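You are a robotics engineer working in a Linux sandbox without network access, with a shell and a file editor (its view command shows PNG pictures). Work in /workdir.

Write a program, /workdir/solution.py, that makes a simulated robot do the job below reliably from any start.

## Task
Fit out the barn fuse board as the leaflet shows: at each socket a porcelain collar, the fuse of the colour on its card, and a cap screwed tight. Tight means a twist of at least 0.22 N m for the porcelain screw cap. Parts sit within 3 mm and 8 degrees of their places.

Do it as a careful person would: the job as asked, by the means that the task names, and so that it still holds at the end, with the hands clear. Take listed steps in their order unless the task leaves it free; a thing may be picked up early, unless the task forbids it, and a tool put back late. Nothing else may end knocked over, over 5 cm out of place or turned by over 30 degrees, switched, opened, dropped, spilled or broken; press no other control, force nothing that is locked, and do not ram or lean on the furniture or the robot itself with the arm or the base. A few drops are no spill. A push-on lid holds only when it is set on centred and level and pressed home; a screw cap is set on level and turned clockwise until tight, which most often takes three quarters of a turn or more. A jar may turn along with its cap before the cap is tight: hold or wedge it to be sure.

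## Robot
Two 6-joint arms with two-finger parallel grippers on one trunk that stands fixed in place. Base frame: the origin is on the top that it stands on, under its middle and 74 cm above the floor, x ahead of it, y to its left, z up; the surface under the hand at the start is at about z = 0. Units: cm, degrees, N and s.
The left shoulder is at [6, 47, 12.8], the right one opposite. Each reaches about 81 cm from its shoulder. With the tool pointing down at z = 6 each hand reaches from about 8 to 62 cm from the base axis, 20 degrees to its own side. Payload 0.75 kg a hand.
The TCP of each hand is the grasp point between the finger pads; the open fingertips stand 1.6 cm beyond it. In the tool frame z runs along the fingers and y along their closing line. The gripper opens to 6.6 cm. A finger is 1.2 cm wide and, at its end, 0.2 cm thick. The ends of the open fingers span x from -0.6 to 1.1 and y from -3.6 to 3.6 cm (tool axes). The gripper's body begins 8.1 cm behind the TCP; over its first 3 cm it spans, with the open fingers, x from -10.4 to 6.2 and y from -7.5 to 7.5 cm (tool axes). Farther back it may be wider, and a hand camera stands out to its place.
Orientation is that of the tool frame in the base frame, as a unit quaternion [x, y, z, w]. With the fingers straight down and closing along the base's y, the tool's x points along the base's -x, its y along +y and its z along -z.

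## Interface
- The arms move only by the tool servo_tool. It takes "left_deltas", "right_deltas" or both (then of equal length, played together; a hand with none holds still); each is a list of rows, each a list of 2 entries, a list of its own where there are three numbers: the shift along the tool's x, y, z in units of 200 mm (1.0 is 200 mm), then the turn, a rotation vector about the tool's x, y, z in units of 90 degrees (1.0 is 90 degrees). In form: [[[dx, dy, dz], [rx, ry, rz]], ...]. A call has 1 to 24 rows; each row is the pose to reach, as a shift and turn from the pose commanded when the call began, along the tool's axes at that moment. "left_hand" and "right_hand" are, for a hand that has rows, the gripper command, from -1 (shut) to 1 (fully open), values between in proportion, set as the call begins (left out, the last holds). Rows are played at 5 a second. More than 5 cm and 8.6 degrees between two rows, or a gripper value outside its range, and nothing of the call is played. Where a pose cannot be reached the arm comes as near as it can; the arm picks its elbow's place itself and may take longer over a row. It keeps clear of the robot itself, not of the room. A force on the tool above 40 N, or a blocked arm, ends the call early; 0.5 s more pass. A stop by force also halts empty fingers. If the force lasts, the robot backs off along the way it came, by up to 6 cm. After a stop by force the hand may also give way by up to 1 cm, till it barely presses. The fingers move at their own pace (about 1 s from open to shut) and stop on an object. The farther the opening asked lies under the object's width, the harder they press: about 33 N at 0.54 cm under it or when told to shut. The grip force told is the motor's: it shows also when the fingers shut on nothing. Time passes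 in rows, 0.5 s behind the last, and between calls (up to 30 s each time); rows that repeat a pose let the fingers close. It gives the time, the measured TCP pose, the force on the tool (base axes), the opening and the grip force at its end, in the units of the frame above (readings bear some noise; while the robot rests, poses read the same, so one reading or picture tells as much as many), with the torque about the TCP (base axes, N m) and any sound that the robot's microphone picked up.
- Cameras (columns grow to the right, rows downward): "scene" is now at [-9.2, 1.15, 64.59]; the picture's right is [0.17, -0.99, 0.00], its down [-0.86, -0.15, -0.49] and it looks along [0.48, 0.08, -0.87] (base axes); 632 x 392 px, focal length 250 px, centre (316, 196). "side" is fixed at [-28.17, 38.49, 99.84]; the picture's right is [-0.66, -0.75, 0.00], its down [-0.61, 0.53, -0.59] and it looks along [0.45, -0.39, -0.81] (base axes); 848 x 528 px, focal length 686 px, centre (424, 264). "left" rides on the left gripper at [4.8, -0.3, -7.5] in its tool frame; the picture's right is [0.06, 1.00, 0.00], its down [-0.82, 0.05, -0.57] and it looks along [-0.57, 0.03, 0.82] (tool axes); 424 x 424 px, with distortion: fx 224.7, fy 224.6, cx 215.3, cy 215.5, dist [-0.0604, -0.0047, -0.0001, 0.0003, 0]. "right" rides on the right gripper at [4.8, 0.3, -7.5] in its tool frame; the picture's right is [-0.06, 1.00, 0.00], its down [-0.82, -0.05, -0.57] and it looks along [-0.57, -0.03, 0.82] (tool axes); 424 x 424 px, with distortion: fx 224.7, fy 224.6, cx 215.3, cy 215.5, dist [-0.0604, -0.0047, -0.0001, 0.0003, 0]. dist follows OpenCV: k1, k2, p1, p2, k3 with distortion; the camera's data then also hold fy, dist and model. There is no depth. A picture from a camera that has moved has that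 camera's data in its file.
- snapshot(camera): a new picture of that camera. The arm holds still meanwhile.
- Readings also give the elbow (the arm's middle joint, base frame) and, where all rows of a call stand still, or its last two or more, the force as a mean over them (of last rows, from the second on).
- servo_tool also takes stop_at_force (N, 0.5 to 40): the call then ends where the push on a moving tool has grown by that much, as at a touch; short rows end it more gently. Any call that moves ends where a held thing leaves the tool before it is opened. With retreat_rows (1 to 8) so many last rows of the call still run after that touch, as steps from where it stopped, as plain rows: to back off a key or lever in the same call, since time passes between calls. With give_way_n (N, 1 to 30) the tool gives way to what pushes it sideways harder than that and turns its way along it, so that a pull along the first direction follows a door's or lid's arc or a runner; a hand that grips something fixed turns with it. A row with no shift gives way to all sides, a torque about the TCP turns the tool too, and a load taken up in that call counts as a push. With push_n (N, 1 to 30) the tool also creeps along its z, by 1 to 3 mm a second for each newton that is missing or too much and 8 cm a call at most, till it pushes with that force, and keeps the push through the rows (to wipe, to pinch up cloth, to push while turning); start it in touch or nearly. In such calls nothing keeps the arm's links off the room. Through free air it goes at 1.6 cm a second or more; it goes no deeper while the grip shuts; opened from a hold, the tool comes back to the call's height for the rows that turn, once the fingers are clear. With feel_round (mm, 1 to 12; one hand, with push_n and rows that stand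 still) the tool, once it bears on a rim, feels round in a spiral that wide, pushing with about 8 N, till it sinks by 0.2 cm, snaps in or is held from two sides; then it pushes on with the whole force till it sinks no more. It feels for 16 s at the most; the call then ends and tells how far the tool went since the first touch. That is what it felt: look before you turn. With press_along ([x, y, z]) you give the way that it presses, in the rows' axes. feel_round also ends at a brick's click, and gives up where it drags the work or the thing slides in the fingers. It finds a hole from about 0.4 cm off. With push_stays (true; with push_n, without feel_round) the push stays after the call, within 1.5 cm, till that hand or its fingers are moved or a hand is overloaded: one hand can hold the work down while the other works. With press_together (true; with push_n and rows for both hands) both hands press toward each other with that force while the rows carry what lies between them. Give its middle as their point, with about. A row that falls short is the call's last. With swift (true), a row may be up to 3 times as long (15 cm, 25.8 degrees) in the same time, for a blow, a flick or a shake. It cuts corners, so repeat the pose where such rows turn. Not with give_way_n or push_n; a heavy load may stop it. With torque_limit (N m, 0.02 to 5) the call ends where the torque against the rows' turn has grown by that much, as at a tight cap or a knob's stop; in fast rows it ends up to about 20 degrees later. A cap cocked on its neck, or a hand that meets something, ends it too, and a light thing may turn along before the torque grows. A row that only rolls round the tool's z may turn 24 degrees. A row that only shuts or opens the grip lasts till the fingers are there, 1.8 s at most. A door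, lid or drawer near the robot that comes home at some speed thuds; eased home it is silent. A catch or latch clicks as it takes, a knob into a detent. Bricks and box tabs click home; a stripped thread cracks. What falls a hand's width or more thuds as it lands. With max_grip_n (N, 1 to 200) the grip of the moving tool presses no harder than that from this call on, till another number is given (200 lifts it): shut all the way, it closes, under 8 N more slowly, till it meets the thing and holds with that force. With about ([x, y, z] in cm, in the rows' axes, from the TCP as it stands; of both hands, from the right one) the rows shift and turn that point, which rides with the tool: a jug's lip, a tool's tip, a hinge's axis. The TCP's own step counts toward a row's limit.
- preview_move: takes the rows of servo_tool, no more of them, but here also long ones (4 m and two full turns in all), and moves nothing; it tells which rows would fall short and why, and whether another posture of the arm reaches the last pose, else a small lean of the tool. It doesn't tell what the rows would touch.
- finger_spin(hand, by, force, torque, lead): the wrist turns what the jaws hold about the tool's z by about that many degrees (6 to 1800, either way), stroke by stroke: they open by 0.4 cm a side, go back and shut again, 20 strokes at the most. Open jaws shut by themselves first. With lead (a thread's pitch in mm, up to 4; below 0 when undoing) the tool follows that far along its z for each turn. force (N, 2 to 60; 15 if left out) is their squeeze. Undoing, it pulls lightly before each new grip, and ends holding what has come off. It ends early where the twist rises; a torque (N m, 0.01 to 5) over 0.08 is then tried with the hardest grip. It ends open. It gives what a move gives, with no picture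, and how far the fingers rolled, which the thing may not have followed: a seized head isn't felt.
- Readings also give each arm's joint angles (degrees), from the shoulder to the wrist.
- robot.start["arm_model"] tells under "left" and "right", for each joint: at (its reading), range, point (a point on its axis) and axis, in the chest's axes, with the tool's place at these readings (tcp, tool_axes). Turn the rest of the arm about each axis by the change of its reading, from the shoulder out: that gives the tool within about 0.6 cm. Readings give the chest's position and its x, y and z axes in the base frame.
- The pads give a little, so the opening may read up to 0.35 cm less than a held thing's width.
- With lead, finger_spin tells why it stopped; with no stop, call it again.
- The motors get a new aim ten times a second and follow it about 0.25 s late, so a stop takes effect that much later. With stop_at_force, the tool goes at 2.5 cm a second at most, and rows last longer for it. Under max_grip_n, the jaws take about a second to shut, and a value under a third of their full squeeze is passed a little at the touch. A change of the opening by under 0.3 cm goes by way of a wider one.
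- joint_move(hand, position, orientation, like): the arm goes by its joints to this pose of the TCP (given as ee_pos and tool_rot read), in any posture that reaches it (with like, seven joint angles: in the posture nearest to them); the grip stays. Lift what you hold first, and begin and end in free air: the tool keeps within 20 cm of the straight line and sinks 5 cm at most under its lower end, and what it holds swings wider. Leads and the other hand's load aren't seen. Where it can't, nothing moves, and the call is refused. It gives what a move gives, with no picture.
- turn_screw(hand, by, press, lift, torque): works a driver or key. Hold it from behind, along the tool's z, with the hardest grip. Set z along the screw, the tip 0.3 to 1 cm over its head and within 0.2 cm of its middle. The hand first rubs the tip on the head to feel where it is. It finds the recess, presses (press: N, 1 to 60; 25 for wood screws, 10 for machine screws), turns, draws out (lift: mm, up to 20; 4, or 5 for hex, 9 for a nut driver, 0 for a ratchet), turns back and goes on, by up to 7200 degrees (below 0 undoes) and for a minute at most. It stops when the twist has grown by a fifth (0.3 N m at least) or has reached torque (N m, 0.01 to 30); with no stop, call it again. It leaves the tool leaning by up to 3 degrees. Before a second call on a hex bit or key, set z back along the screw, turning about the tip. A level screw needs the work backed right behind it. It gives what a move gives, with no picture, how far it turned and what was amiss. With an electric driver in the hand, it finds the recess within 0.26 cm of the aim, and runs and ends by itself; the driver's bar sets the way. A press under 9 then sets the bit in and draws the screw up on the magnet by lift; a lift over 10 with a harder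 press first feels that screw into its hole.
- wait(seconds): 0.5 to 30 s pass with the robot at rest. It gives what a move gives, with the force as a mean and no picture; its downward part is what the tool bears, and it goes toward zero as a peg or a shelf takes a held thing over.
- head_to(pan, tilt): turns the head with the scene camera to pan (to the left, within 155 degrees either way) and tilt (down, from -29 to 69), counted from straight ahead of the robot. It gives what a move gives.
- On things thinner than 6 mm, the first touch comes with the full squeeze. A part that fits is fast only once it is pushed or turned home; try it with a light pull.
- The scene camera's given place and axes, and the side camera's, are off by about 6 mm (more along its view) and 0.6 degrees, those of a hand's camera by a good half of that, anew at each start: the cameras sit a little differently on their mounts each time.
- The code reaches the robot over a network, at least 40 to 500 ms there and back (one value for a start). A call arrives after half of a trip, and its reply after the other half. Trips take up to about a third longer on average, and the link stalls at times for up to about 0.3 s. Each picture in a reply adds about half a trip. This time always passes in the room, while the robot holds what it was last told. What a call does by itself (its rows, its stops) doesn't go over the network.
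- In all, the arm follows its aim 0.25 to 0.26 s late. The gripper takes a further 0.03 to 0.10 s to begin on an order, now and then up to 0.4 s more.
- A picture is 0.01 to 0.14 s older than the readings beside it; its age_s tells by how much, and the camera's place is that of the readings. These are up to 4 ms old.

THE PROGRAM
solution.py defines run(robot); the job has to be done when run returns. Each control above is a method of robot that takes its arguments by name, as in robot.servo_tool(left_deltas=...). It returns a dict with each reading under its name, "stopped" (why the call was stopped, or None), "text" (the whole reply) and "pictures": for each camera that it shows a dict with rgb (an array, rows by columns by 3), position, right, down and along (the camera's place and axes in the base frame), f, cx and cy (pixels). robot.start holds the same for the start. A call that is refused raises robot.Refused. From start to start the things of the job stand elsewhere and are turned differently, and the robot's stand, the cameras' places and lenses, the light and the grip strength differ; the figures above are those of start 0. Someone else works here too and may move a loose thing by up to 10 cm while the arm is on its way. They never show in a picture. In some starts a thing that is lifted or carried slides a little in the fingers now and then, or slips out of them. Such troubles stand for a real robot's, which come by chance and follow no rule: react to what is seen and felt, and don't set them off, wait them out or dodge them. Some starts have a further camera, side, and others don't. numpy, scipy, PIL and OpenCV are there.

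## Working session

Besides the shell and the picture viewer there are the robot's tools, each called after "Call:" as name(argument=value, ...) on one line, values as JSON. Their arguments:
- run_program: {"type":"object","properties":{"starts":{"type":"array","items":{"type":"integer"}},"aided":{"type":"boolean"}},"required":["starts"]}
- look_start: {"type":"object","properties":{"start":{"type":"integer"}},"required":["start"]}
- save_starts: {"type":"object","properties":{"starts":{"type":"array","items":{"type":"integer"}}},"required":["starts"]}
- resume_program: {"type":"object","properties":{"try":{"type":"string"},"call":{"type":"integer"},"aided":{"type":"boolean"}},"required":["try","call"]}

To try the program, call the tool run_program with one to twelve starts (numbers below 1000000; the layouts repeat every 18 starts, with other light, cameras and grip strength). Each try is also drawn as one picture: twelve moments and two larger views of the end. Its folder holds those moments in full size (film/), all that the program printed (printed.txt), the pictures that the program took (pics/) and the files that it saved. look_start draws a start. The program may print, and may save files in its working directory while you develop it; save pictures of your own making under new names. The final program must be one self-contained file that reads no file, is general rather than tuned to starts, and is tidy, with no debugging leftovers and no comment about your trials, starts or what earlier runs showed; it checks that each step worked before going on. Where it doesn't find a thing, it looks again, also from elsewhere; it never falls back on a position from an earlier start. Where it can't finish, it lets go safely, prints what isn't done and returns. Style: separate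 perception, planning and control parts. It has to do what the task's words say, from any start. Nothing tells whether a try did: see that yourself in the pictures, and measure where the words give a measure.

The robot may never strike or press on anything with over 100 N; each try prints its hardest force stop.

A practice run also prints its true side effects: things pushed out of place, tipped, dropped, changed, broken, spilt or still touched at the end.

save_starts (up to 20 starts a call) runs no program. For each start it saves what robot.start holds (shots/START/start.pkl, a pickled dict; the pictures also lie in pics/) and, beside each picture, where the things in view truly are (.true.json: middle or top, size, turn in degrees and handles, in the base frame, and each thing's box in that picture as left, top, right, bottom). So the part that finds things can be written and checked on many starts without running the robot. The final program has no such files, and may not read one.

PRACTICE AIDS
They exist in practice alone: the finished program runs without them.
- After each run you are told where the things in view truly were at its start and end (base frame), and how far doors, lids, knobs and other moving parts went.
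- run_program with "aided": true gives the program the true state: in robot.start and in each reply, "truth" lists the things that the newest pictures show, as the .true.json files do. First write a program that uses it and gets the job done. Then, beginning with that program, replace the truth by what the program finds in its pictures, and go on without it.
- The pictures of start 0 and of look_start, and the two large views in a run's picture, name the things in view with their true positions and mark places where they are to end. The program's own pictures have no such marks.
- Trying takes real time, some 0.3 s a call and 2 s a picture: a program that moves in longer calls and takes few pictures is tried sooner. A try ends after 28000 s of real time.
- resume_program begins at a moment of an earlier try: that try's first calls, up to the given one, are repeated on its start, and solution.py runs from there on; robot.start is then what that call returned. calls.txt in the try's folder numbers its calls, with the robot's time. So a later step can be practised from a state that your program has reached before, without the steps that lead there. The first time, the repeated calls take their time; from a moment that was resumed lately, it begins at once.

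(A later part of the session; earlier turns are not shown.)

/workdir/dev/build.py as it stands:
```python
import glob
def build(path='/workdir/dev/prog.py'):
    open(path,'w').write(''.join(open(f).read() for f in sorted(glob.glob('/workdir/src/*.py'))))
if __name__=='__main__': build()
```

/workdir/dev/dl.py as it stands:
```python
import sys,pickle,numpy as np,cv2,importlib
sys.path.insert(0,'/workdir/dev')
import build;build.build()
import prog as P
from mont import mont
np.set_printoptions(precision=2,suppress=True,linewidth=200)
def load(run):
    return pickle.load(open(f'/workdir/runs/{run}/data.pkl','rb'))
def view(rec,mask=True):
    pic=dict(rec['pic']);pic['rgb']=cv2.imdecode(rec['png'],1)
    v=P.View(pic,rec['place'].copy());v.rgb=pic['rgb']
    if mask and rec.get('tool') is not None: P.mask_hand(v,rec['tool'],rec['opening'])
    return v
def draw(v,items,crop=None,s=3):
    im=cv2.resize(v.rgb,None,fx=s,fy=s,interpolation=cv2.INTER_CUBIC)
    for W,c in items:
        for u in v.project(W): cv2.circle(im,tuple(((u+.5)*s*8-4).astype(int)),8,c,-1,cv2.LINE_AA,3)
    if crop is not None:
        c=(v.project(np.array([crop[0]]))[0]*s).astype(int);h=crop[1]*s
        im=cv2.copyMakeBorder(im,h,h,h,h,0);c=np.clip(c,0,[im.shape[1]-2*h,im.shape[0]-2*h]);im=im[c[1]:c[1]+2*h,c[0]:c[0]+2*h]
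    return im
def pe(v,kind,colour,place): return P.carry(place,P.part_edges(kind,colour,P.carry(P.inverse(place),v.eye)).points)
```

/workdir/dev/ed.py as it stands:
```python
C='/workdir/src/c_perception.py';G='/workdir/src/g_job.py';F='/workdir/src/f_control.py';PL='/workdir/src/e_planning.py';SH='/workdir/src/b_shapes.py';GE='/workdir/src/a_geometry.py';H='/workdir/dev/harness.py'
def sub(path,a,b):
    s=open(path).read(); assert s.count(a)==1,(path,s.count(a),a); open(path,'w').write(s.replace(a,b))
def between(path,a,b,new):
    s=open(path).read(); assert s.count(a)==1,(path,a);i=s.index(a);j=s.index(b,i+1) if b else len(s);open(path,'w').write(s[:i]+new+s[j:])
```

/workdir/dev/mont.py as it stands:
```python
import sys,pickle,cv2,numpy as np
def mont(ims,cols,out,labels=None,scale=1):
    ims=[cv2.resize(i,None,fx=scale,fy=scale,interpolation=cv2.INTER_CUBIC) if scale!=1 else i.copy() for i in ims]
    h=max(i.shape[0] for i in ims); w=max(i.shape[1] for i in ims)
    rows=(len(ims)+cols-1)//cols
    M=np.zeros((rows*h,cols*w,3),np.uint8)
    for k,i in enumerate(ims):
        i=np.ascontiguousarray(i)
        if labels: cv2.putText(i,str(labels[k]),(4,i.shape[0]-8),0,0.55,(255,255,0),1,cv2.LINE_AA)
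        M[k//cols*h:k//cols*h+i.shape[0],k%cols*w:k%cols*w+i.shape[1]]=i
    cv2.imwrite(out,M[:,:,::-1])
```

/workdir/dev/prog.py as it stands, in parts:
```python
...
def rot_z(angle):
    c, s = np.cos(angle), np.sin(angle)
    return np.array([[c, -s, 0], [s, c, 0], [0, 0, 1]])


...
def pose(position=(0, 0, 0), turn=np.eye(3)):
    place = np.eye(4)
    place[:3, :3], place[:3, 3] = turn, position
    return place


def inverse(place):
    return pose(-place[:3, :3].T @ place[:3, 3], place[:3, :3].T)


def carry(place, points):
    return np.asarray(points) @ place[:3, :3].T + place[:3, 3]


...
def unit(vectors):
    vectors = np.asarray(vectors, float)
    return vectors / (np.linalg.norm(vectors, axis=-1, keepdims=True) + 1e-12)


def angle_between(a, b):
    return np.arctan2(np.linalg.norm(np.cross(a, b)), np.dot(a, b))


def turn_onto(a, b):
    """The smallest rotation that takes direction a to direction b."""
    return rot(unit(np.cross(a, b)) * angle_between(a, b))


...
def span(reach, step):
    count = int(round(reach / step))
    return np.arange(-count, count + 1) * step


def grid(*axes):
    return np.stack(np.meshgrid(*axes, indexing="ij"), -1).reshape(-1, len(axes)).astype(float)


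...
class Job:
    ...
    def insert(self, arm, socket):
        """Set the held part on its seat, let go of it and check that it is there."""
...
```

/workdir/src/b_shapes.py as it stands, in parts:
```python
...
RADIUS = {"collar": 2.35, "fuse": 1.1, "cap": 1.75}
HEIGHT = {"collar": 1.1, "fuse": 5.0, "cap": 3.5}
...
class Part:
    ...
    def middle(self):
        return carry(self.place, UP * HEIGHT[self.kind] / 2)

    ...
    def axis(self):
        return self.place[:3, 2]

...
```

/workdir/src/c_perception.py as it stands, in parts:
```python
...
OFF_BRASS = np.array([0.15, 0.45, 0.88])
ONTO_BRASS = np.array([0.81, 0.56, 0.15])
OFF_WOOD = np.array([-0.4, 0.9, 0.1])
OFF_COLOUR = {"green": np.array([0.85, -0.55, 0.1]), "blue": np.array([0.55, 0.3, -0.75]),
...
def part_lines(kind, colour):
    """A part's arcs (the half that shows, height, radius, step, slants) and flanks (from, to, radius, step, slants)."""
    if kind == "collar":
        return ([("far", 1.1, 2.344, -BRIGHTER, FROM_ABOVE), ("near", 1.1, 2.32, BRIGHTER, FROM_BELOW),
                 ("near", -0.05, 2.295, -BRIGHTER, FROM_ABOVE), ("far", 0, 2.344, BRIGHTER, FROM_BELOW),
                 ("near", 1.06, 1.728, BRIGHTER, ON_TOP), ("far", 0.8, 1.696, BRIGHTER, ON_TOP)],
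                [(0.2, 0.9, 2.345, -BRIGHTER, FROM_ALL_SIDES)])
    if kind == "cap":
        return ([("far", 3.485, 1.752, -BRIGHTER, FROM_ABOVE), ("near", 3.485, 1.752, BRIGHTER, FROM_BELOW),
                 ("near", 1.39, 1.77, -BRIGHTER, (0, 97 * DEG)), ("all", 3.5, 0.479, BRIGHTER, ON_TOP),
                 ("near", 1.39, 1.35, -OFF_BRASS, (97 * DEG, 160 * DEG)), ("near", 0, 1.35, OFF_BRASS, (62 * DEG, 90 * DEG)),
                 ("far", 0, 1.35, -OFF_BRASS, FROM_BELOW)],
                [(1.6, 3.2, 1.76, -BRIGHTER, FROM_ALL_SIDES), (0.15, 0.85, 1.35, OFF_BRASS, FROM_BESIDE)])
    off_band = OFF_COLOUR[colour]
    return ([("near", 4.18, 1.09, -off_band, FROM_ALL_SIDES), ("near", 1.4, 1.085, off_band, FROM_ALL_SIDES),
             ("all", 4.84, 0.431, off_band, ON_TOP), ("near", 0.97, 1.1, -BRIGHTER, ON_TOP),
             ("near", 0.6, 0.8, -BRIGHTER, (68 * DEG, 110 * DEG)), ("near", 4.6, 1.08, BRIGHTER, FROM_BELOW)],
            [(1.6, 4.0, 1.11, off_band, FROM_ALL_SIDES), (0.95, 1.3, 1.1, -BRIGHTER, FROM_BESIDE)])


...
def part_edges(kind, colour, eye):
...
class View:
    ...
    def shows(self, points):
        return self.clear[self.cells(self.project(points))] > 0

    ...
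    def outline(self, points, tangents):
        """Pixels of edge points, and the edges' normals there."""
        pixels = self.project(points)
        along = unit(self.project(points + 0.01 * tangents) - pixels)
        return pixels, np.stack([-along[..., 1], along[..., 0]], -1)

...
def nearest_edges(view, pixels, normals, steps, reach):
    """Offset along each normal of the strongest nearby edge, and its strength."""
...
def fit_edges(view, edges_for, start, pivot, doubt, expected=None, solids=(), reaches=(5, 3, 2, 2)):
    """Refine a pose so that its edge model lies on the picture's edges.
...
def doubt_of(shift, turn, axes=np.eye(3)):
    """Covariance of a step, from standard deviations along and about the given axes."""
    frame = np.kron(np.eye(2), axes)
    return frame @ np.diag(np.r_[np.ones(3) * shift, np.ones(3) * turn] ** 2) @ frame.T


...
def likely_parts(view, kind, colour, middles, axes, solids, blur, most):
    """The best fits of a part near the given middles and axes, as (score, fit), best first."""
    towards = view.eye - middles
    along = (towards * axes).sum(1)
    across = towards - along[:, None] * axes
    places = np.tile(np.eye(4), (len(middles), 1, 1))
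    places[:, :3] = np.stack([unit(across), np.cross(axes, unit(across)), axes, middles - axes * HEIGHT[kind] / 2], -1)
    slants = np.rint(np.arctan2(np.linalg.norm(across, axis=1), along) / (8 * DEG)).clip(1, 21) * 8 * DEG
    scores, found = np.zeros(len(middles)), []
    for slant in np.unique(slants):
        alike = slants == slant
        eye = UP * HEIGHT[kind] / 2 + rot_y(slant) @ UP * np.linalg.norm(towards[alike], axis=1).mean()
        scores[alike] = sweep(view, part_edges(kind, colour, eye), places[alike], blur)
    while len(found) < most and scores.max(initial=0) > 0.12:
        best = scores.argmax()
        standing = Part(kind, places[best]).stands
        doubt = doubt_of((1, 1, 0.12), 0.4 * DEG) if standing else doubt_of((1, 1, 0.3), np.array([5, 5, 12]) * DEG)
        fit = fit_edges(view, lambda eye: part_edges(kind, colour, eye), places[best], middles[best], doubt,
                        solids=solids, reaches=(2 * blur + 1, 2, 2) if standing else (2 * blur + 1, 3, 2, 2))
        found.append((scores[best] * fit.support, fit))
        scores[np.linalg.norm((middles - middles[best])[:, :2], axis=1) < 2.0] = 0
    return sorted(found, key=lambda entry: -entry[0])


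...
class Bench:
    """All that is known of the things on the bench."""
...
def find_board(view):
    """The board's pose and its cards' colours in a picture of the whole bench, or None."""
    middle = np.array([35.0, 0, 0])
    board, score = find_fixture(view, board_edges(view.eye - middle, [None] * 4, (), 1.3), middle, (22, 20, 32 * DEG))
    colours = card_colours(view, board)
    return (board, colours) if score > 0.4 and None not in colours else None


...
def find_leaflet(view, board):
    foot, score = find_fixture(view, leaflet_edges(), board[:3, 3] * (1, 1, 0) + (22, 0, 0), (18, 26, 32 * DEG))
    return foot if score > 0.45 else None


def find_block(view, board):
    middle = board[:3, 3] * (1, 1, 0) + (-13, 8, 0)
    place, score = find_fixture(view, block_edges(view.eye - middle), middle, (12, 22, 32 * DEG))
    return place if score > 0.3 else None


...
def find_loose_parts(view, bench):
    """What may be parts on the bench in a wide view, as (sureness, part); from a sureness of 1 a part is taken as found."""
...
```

View /workdir/v/fall.png

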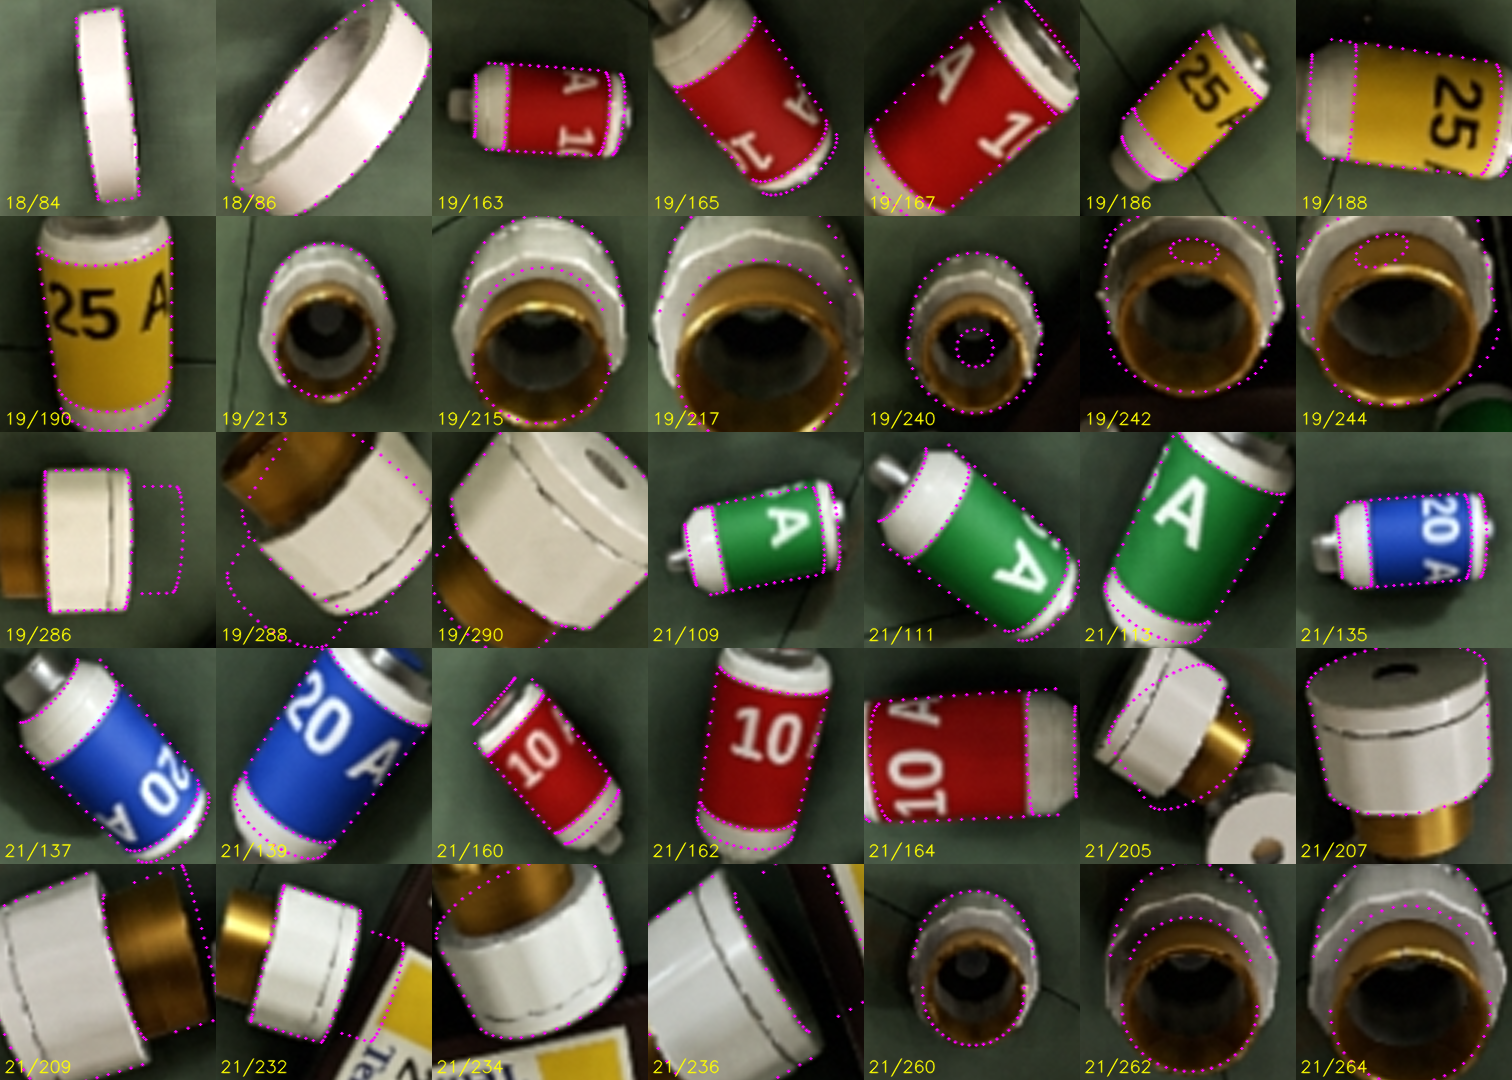

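```bash
cd /workdir && python - <<'E'
import sys;sys.path.insert(0,'dev')
from ed import *
s=open(C).read()
s=s.replace('1.35, -OFF_BRASS','1.3, -OFF_SKIRT').replace('1.35, OFF_BRASS','1.3, OFF_SKIRT')
s=s.replace('OFF_WOOD = ','OFF_SKIRT = np.array([-0.7, 0.0, 0.7])\nOFF_WOOD = ',1)
s=s.replace("scores[np.linalg.norm((middles - middles[best])[:, :2], axis=1) < 2.0] = 0","scores[(np.linalg.norm((middles - middles[best])[:, :2], axis=1) < 2.0) & (axes @ axes[best] > 0.6)] = 0")
open(C,'w').write(s)
E
cat > dev/t_fall.py <<'E'
from dl import *
DS=pickle.load(open('/workdir/dev/drops.pkl','rb'))
AX=np.array([P.UP,-P.UP]+[P.rot_z(h)@[1,0,0] for h in np.arange(18)*20*P.DEG])
ims=[];lab=[];RES={}
for s,n,name,T,recs in DS:
    if not T[1]: continue
    kind=name.split()[-1];colour=name.split()[0] if kind=='fuse' else None
    for r in [r for r in recs if r['n']>n]:
        v=view(r);sp=np.array(T[0][:2])+P.grid(P.span(2,.4),P.span(2,.4))
        axes=np.tile(AX,(len(sp),1));mid=np.c_[np.repeat(sp,len(AX),0),np.where(abs(axes[:,2])>.5,P.HEIGHT[kind]/2,P.RADIUS[kind])]
        F=sorted(P.likely_parts(v,kind,colour,mid,axes,[],2.0,6),key=lambda e:-e[1].support)
        sc,f=F[0];p=P.Part(kind,f.place);o=[e for e in F if e[1].place[:3,2]@p.axis<.6][:1]
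        print(s,r['n'],name,f'score {sc:.2f} sup {f.support:.2f} n {f.count}',p.middle-T[0],round(np.degrees(np.arccos(p.axis[2]))),T[1],'other',[(round(a,2),round(b.support,2),round(np.degrees(P.angle_between(b.place[:3,2],p.axis)))) for a,b in o],'slant',round(np.degrees(P.angle_between(p.axis,v.eye-p.middle))))
        ims.append(draw(v,[(pe(v,kind,colour,f.place),(255,0,255))],(p.middle,50),2));lab.append(f'{s}/{r["n"]}')
        # residuals with a tight prior
        ax=-P.UP if T[1]==180 else P.unit(p.axis*[1,1,0]);m=v.eye+(p.middle-v.eye)*(v.eye[2]-(P.HEIGHT[kind]/2 if T[1]==180 else P.RADIUS[kind]))/(v.eye[2]-p.middle[2])
        st=P.pose(m-ax*P.HEIGHT[kind]/2,P.turn_onto(p.axis,ax)@f.place[:3,:3])
        g=P.fit_edges(v,lambda e:P.part_edges(kind,colour,e),st,m,P.doubt_of((1,1,.05),np.array([.5,.5,10])*P.DEG),reaches=(6,4,3,3))
        eye=P.carry(P.inverse(g.place),v.eye);arcs,fl=P.part_lines(kind,colour);orig=P.part_lines
        for i,l in enumerate(arcs+fl):
            P.part_lines=lambda k,c:(([l],[]) if i<len(arcs) else ([],[l]))
            try: E=P.part_edges(kind,colour,eye)
            except Exception: E=None
            P.part_lines=orig
            if E is None or not len(E.points): continue
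            W=P.carry(g.place,E.points);ok=v.shows(W)
            if ok.sum()<3: continue
            px,nm=v.outline(W[ok],E.tangents[ok]@g.place[:3,:3].T);off,stg=P.nearest_edges(v,px,nm,E.steps[ok],5)
            RES.setdefault((kind,i,l[0],l[1],l[2]),[]).append((round(np.degrees(P.angle_between(eye-P.UP*2.5,P.UP))),round(np.median(off)*np.linalg.norm(eye-P.UP*2.5)/225,2),round(np.median(stg))))
for k,x in sorted(RES.items(),key=lambda e:e[0][:2]): print(k,*[f'{a}:{b}/{c}' for a,b,c in sorted(x)])
mont(ims,7,'/workdir/v/fall.png',lab)
E
cd dev && python t_fall.py | sed 's/np.float64//g'
```

```text
18 84 collar score 0.84 sup 1.00 n 45 [-0.    0.05  0.01] 92 90 other [((0.8), (1.0), 178)] slant 90
18 86 collar score 0.65 sup 1.00 n 50 [-0.14  0.14  0.04] 93 90 other [((0.63), (0.98), 179)] slant 76
19 163 red fuse score 0.62 sup 0.89 n 93 [ 0.66  0.68 -0.08] 96 90 other [((0.52), (0.78), 176)] slant 98
19 165 red fuse score 0.46 sup 0.79 n 81 [0.58 0.48 0.36] 94 90 other [((0.45), (0.72), 176)] slant 115
19 167 red fuse score 0.40 sup 0.82 n 70 [ 0.68  0.63 -0.2 ] 91 90 other [((0.36), (0.65), 173)] slant 74
19 186 yellow fuse score 0.64 sup 0.98 n 83 [ 0.38  0.43 -0.05] 93 90 other [((0.44), (0.76), 179)] slant 81
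19 188 yellow fuse score 0.51 sup 0.81 n 84 [0.43 0.38 0.01] 96 90 other [((0.37), (0.73), 176)] slant 97
19 190 yellow fuse score 0.43 sup 0.87 n 67 [0.22 0.29 0.12] 88 90 other [((0.15), (0.37), 173)] slant 60
19 213 cap score 0.38 sup 0.83 n 38 [0.57 0.3  0.21] 180 180 other [((0.33), (0.63), 180)] slant 163
19 215 cap score 0.56 sup 0.97 n 65 [0.65 0.3  0.02] 178 180 other [((0.24), (0.58), 96)] slant 152
19 217 cap score 0.48 sup 0.83 n 54 [0.49 0.41 0.09] 179 180 other [((0.07), (0.52), 103)] slant 153
19 240 cap score 0.51 sup 0.94 n 44 [0.71 0.54 0.2 ] 180 180 other [((0.5), (0.75), 179)] slant 161
19 242 cap score 0.43 sup 0.83 n 35 [0.73 0.63 0.45] 165 180 other [((0.21), (0.58), 165)] slant 168
19 244 cap score 0.56 sup 0.87 n 59 [ 0.76  0.39 -0.01] 178 180 other [((0.31), (0.54), 94)] slant 149
19 286 cap score 0.64 sup 0.91 n 74 [0.67 0.46 0.27] 88 90 other [((0.39), (0.69), 174)] slant 87
19 288 cap score 0.30 sup 0.62 n 53 [0.72 0.31 0.26] 88 90 other [((0.32), (0.59), 175)] slant 104
19 290 cap score 0.72 sup 1.00 n 58 [0.7  0.33 0.19] 90 90 other [((0.4), (0.66), 82)] slant 69
21 109 green fuse score 0.53 sup 0.81 n 84 [ 0.38  0.1  -0.23] 96 90 other [((0.39), (0.68), 178)] slant 93
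21 111 green fuse score 0.41 sup 0.73 n 74 [-0.05  0.28  0.48] 97 90 other [((0.3), (0.61), 174)] slant 112
21 113 green fuse score 0.39 sup 0.72 n 61 [ 0.33  0.11 -0.34] 93 90 other [((0.29), (0.65), 175)] slant 71
21 135 blue fuse score 0.63 sup 0.93 n 97 [ 0.19  0.4  -0.23] 97 90 other [((0.43), (0.72), 179)] slant 97
21 137 blue fuse score 0.69 sup 0.93 n 95 [-0.1   0.34  0.25] 95 90 other [((0.47), (0.78), 179)] slant 113
21 139 blue fuse score 0.45 sup 0.84 n 71 [ 0.28  0.56 -0.11] 89 90 other [((0.31), (0.66), 177)] slant 68
21 160 red fuse score 0.59 sup 0.94 n 80 [ 0.15  0.23 -0.19] 93 90 other [((0.44), (0.7), 179)] slant 82
21 162 red fuse score 0.55 sup 0.92 n 78 [ 0.11  0.3  -0.29] 91 90 other [((0.39), (0.75), 179)] slant 70
21 164 red fuse score 0.44 sup 0.76 n 79 [ 0.22  0.22 -0.07] 97 90 other [((0.33), (0.71), 173)] slant 100
21 205 cap score 0.57 sup 0.85 n 73 [0.37 0.55 0.14] 96 90 other [((0.29), (0.63), 173)] slant 86
21 207 cap score 0.66 sup 0.98 n 57 [0.41 0.29 0.31] 91 90 other [((0.17), (0.45), 81)] slant 66
21 209 cap score 0.41 sup 0.81 n 64 [0.3  0.29 0.08] 88 90 other [((0.23), (0.48), 177)] slant 93
21 232 cap score 0.66 sup 0.96 n 78 [ 0.3   0.16 -0.09] 88 90 other [((0.32), (0.67), 179)] slant 92
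21 234 cap score 0.48 sup 0.87 n 72 [0.07 0.23 0.07] 86 90 other [((0.46), (0.77), 176)] slant 108
21 236 cap score 0.22 sup 0.46 n 33 [-0.49 -0.39 -0.3 ] 83 90 other [((0.22), (0.4), 63)] slant 59
21 260 cap score 0.48 sup 0.89 n 41 [0.31 0.44 0.18] 179 180 other [((0.27), (0.63), 179)] slant 163
21 262 cap score 0.40 sup 0.78 n 51 [0.31 0.31 0.24] 180 180 other [((0.11), (0.42), 95)] slant 156
21 264 cap score 0.52 sup 0.97 n 63 [0.18 0.36 0.17] 180 180 other [((0.21), (0.54), 89)] slant 153
('cap', 0, 'far', 3.485, 1.752) 67:0.0/27 68:0.02/65 71:-0.0/104 83:-0.16/110
('cap', 1, 'near', 3.485, 1.752) 91:-0.04/156 96:-0.0/143 98:-0.01/125 109:-0.01/123 114:-0.0/143 151:-0.02/44 154:-0.04/66 154:-0.01/54 155:-0.06/27 155:-0.01/96 157:-0.06/20 162:-0.0/71 163:0.06/62 164:-0.03/89
('cap', 2, 'near', 1.39, 1.77) 67:0.01/123 68:0.01/16 71:-0.0/113 83:0.01/121 91:0.05/137 96:0.09/126 98:0.07/136
('cap', 4, 'near', 1.39, 1.3) 109:0.09/6 114:0.09/9 151:0.02/9 154:-0.02/9 154:-0.01/10 155:-0.03/8 155:0.03/9 157:-0.04/7
('cap', 5, 'near', 0, 1.3) 83:-0.1/13 91:-0.01/15 96:-0.07/14 98:-0.03/12
('cap', 6, 'far', 0, 1.3) 109:0.01/7 114:0.04/10 151:-0.01/20 154:-0.03/13 154:-0.01/14 155:-0.02/13 155:-0.02/19 157:-0.04/12 162:-0.03/17 163:-0.03/10 164:-0.02/9
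('cap', 7, 1.6, 3.2, 1.76) 67:0.04/88 68:-0.07/55 71:0.04/92 83:0.07/89 91:0.04/117 96:0.04/108 98:0.05/75 109:0.04/90 114:0.05/106 151:-0.09/89 154:0.04/80 154:0.05/91 155:0.01/101 155:0.04/91 157:0.07/55 162:0.09/91 163:0.07/90 164:0.04/107
('cap', 8, 0.15, 0.85, 1.3) 71:0.05/5 83:0.07/9 91:0.08/10 96:0.03/9 98:0.07/8 109:0.04/7 114:0.02/9
('collar', 0, 'far', 1.1, 2.344) 83:-0.01/58 94:-0.04/149
('collar', 2, 'near', -0.05, 2.295) 83:-0.01/141 94:-0.02/154
('collar', 6, 0.2, 0.9, 2.345) 83:0.03/80 94:0.03/75
('fuse', 0, 'near', 4.18, 1.09) 61:0.0/30 68:0.0/40 68:0.0/43 69:0.01/33 72:0.0/42 78:0.0/32 79:0.01/51 88:-0.03/44 90:-0.02/35 92:-0.02/31 93:-0.03/39 94:-0.02/45 106:-0.03/38 108:-0.01/34 111:-0.03/39
('fuse', 1, 'near', 1.4, 1.085) 61:-0.02/25 68:-0.02/33 68:-0.02/36 69:-0.02/34 72:-0.01/36 78:-0.04/29 79:-0.06/39 88:-0.09/39 90:-0.1/36 92:-0.05/25 93:-0.07/36 94:-0.05/33 106:-0.08/39 108:-0.08/35 111:-0.08/36
('fuse', 3, 'near', 0.97, 1.1) 61:0.04/52 68:0.1/62 68:0.11/90 69:0.1/89 72:0.12/57
('fuse', 4, 'near', 0.6, 0.8) 78:0.05/55 79:0.06/81 88:0.04/126 90:0.04/96 92:0.06/40 93:0.05/76 94:0.04/65 106:0.05/91 108:0.03/82 111:0.04/62
('fuse', 5, 'near', 4.6, 1.08) 88:0.1/115 90:0.1/105 92:0.11/92 93:0.06/109 94:0.12/117 106:0.09/109 108:0.11/117 111:0.09/116
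('fuse', 6, 1.6, 4.0, 1.11) 61:0.02/16 68:-0.08/7 68:-0.02/16 69:-0.0/13 72:-0.03/13 78:0.01/16 79:-0.03/19 88:-0.07/9 90:-0.01/16 92:-0.01/15 93:-0.04/16 94:-0.02/18 106:-0.1/9 108:-0.0/14 111:-0.04/13
('fuse', 7, 0.95, 1.3, 1.1) 68:-0.02/59 69:-0.02/59 72:-0.02/46 78:-0.03/78 79:-0.02/81 88:-0.03/91 90:-0.05/90 92:-0.03/61 93:-0.03/71 94:-0.03/52 106:-0.02/88 108:-0.03/79 111:-0.02/55
```

View /workdir/v/fall.png

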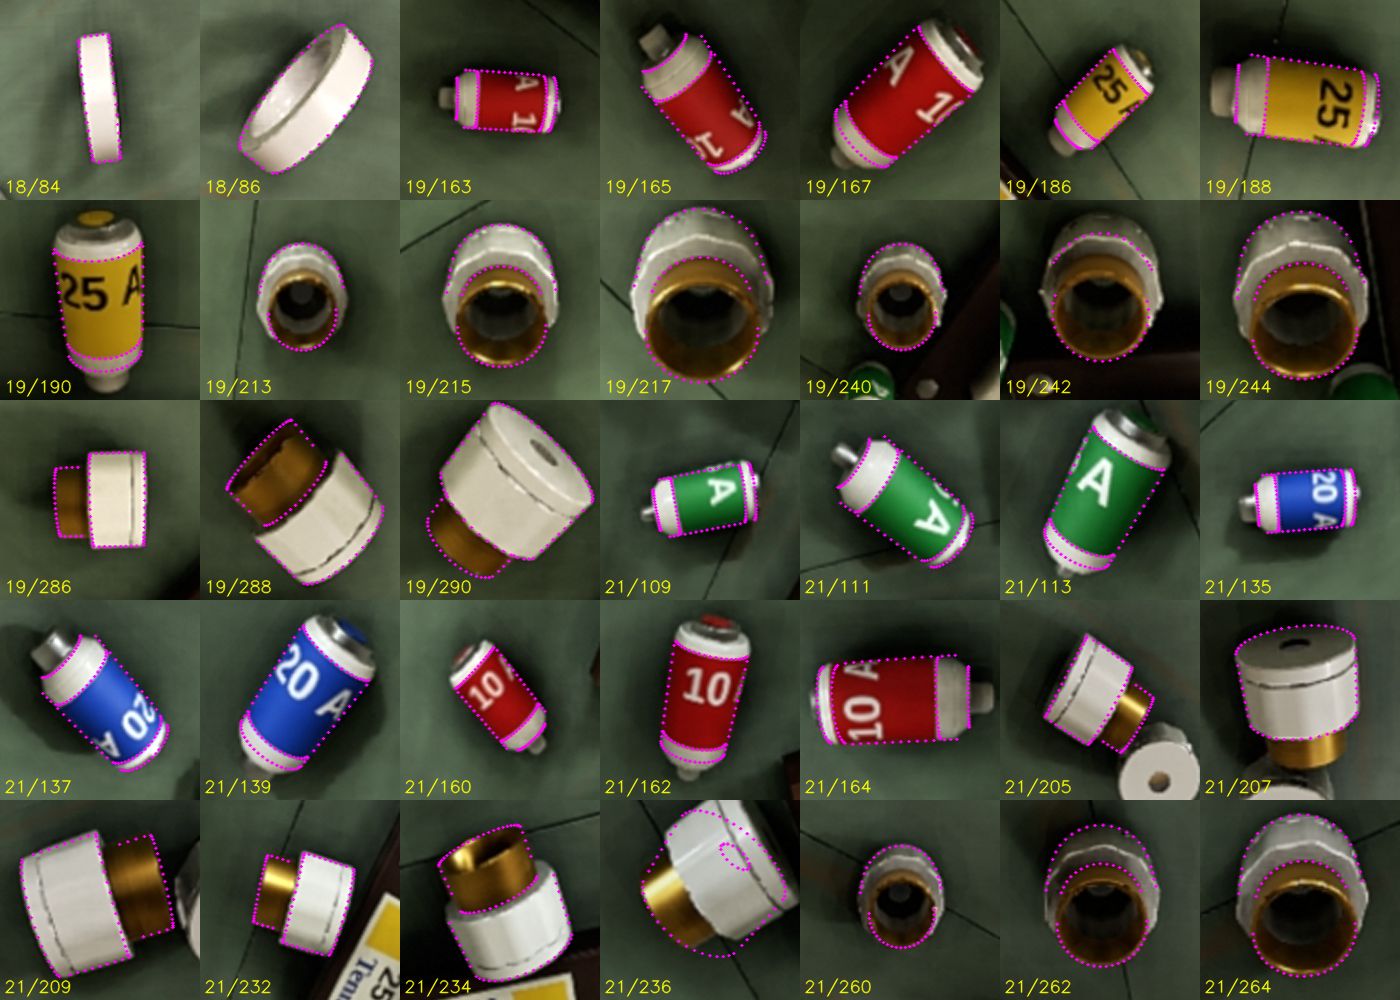

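```bash
cd /workdir/dev && cat > t_wide.py <<'E'
from dl import *
for s in range(18):
    st=pickle.load(open(f'/workdir/shots/{s}/start.pkl','rb'));print(s,st['left_ee_pos'],st['right_ee_pos'],end=' | ')
print()
DS=pickle.load(open('drops.pkl','rb'))
B={}
for s,n,name,T,recs in DS:
    if not T[1] and T[0][2]<3: continue
    if s not in B:
        v=view([r for r in load(f'017_start{s}')['data'] if r['side']=='scene'][0]);f=P.find_board(v);B[s]=P.Bench(f[0],f[1],P.find_leaflet(v,f[0]),P.find_block(v,f[0]))
    v=view([r for r in recs if r['side']=='scene'][0]);F=P.find_loose_parts(v,B[s])
    print(s,name,T,[(p.sort,round(float(a),2),round(float(np.linalg.norm((p.middle-T[0])[:2])),1)) for a,p in F if np.linalg.norm((p.middle-T[0])[:2])<5 and a>.15])
E
python t_wide.py
```

```text
0 [29.81, 36.77, 27.04] [39.53, -47.06, 20.34] | 1 [31.7, 27.27, 25.36] [28.91, -0.63, 23.21] | 2 [44.17, 40.88, 23.13] [39.52, -47.03, 20.32] | 3 [35.74, 33.72, 27.38] [28.7, -3.35, 24.98] | 4 [35.12, 36.31, 28.04] [28.91, -0.43, 22.93] | 5 [36.39, 30.78, 23.2] [39.52, -46.92, 20.32] | 6 [30.6, 17.59, 26.49] [34.2, -8.61, 23.0] | 7 [38.62, 43.78, 29.72] [39.53, -47.0, 20.32] | 8 [28.24, 21.3, 28.68] [28.35, -5.42, 27.5] | 9 [26.18, 32.7, 36.13] [39.52, -47.01, 20.32] | 10 [38.49, 43.4, 27.09] [39.55, -47.06, 20.32] | 11 [31.36, 27.7, 33.81] [34.84, -5.68, 22.94] | 12 [30.67, 36.01, 31.08] [28.87, -0.62, 22.96] | 13 [27.35, 37.54, 33.47] [39.56, -47.06, 20.34] | 14 [35.36, 22.14, 23.15] [34.19, -8.78, 23.0] | 15 [34.04, 8.92, 22.99] [32.4, -13.9, 23.1] | 16 [35.4, 34.25, 26.6] [28.54, -4.6, 27.6] | 17 [36.12, 20.84, 23.13] [27.3, -9.36, 27.05] | 
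18 collar ([19.9, 36.8, 2.4], 90, -26.0) [('collar', 0.41, 2.2)]
18 blue fuse ([9.7, 13.1, 4.7], 0, 12.0) [('blue', 1.21, 0.6)]
19 red fuse ([50.7, -14.9, 1.1], 90, -153.0) [('collar', 0.35, 3.6), ('collar', 0.3, 1.1), ('red', 0.86, 1.4)]
19 yellow fuse ([27.8, -8.9, 1.1], 90, 100.0) [('yellow', 1.49, 1.2)]
19 cap ([12.8, -11.5, 1.7], 180, 36.0) [('cap', 0.85, 1.0)]
19 cap ([41.7, -18.6, 1.7], 180, -27.0) [('cap', 0.54, 2.0), ('collar', 0.38, 0.9), ('green', 3.47, 4.1)]
19 cap ([34.1, -22.5, 1.8], 90, 39.0) [('cap', 0.94, 1.5)]
21 collar ([35.0, 16.1, 4.8], 0, -45.0) []
21 green fuse ([21.6, 1.3, 1.1], 90, -55.0) [('collar', 0.42, 2.0), ('green', 4.58, 0.6)]
21 blue fuse ([46.5, 14.5, 1.1], 90, 149.0) [('collar', 0.4, 2.6), ('collar', 0.31, 4.3), ('blue', 1.97, 0.9), ('blue', 0.23, 4.6)]
21 red fuse ([15.9, 4.8, 1.1], 90, -122.0) [('red', 1.25, 0.5)]
21 cap ([32.5, -27.8, 1.8], 90, 0.0) [('cap', 1.58, 4.0), ('cap', 0.78, 0.6), ('yellow', 0.92, 0.2)]
21 cap ([25.1, -4.6, 1.8], 90, -83.0) [('cap', 0.57, 2.5), ('red', 0.49, 0.4), ('yellow', 1.65, 0.3)]
21 cap ([42.4, -25.8, 1.7], 180, 165.0) [('cap', 0.72, 0.6), ('collar', 0.38, 2.2)]
```

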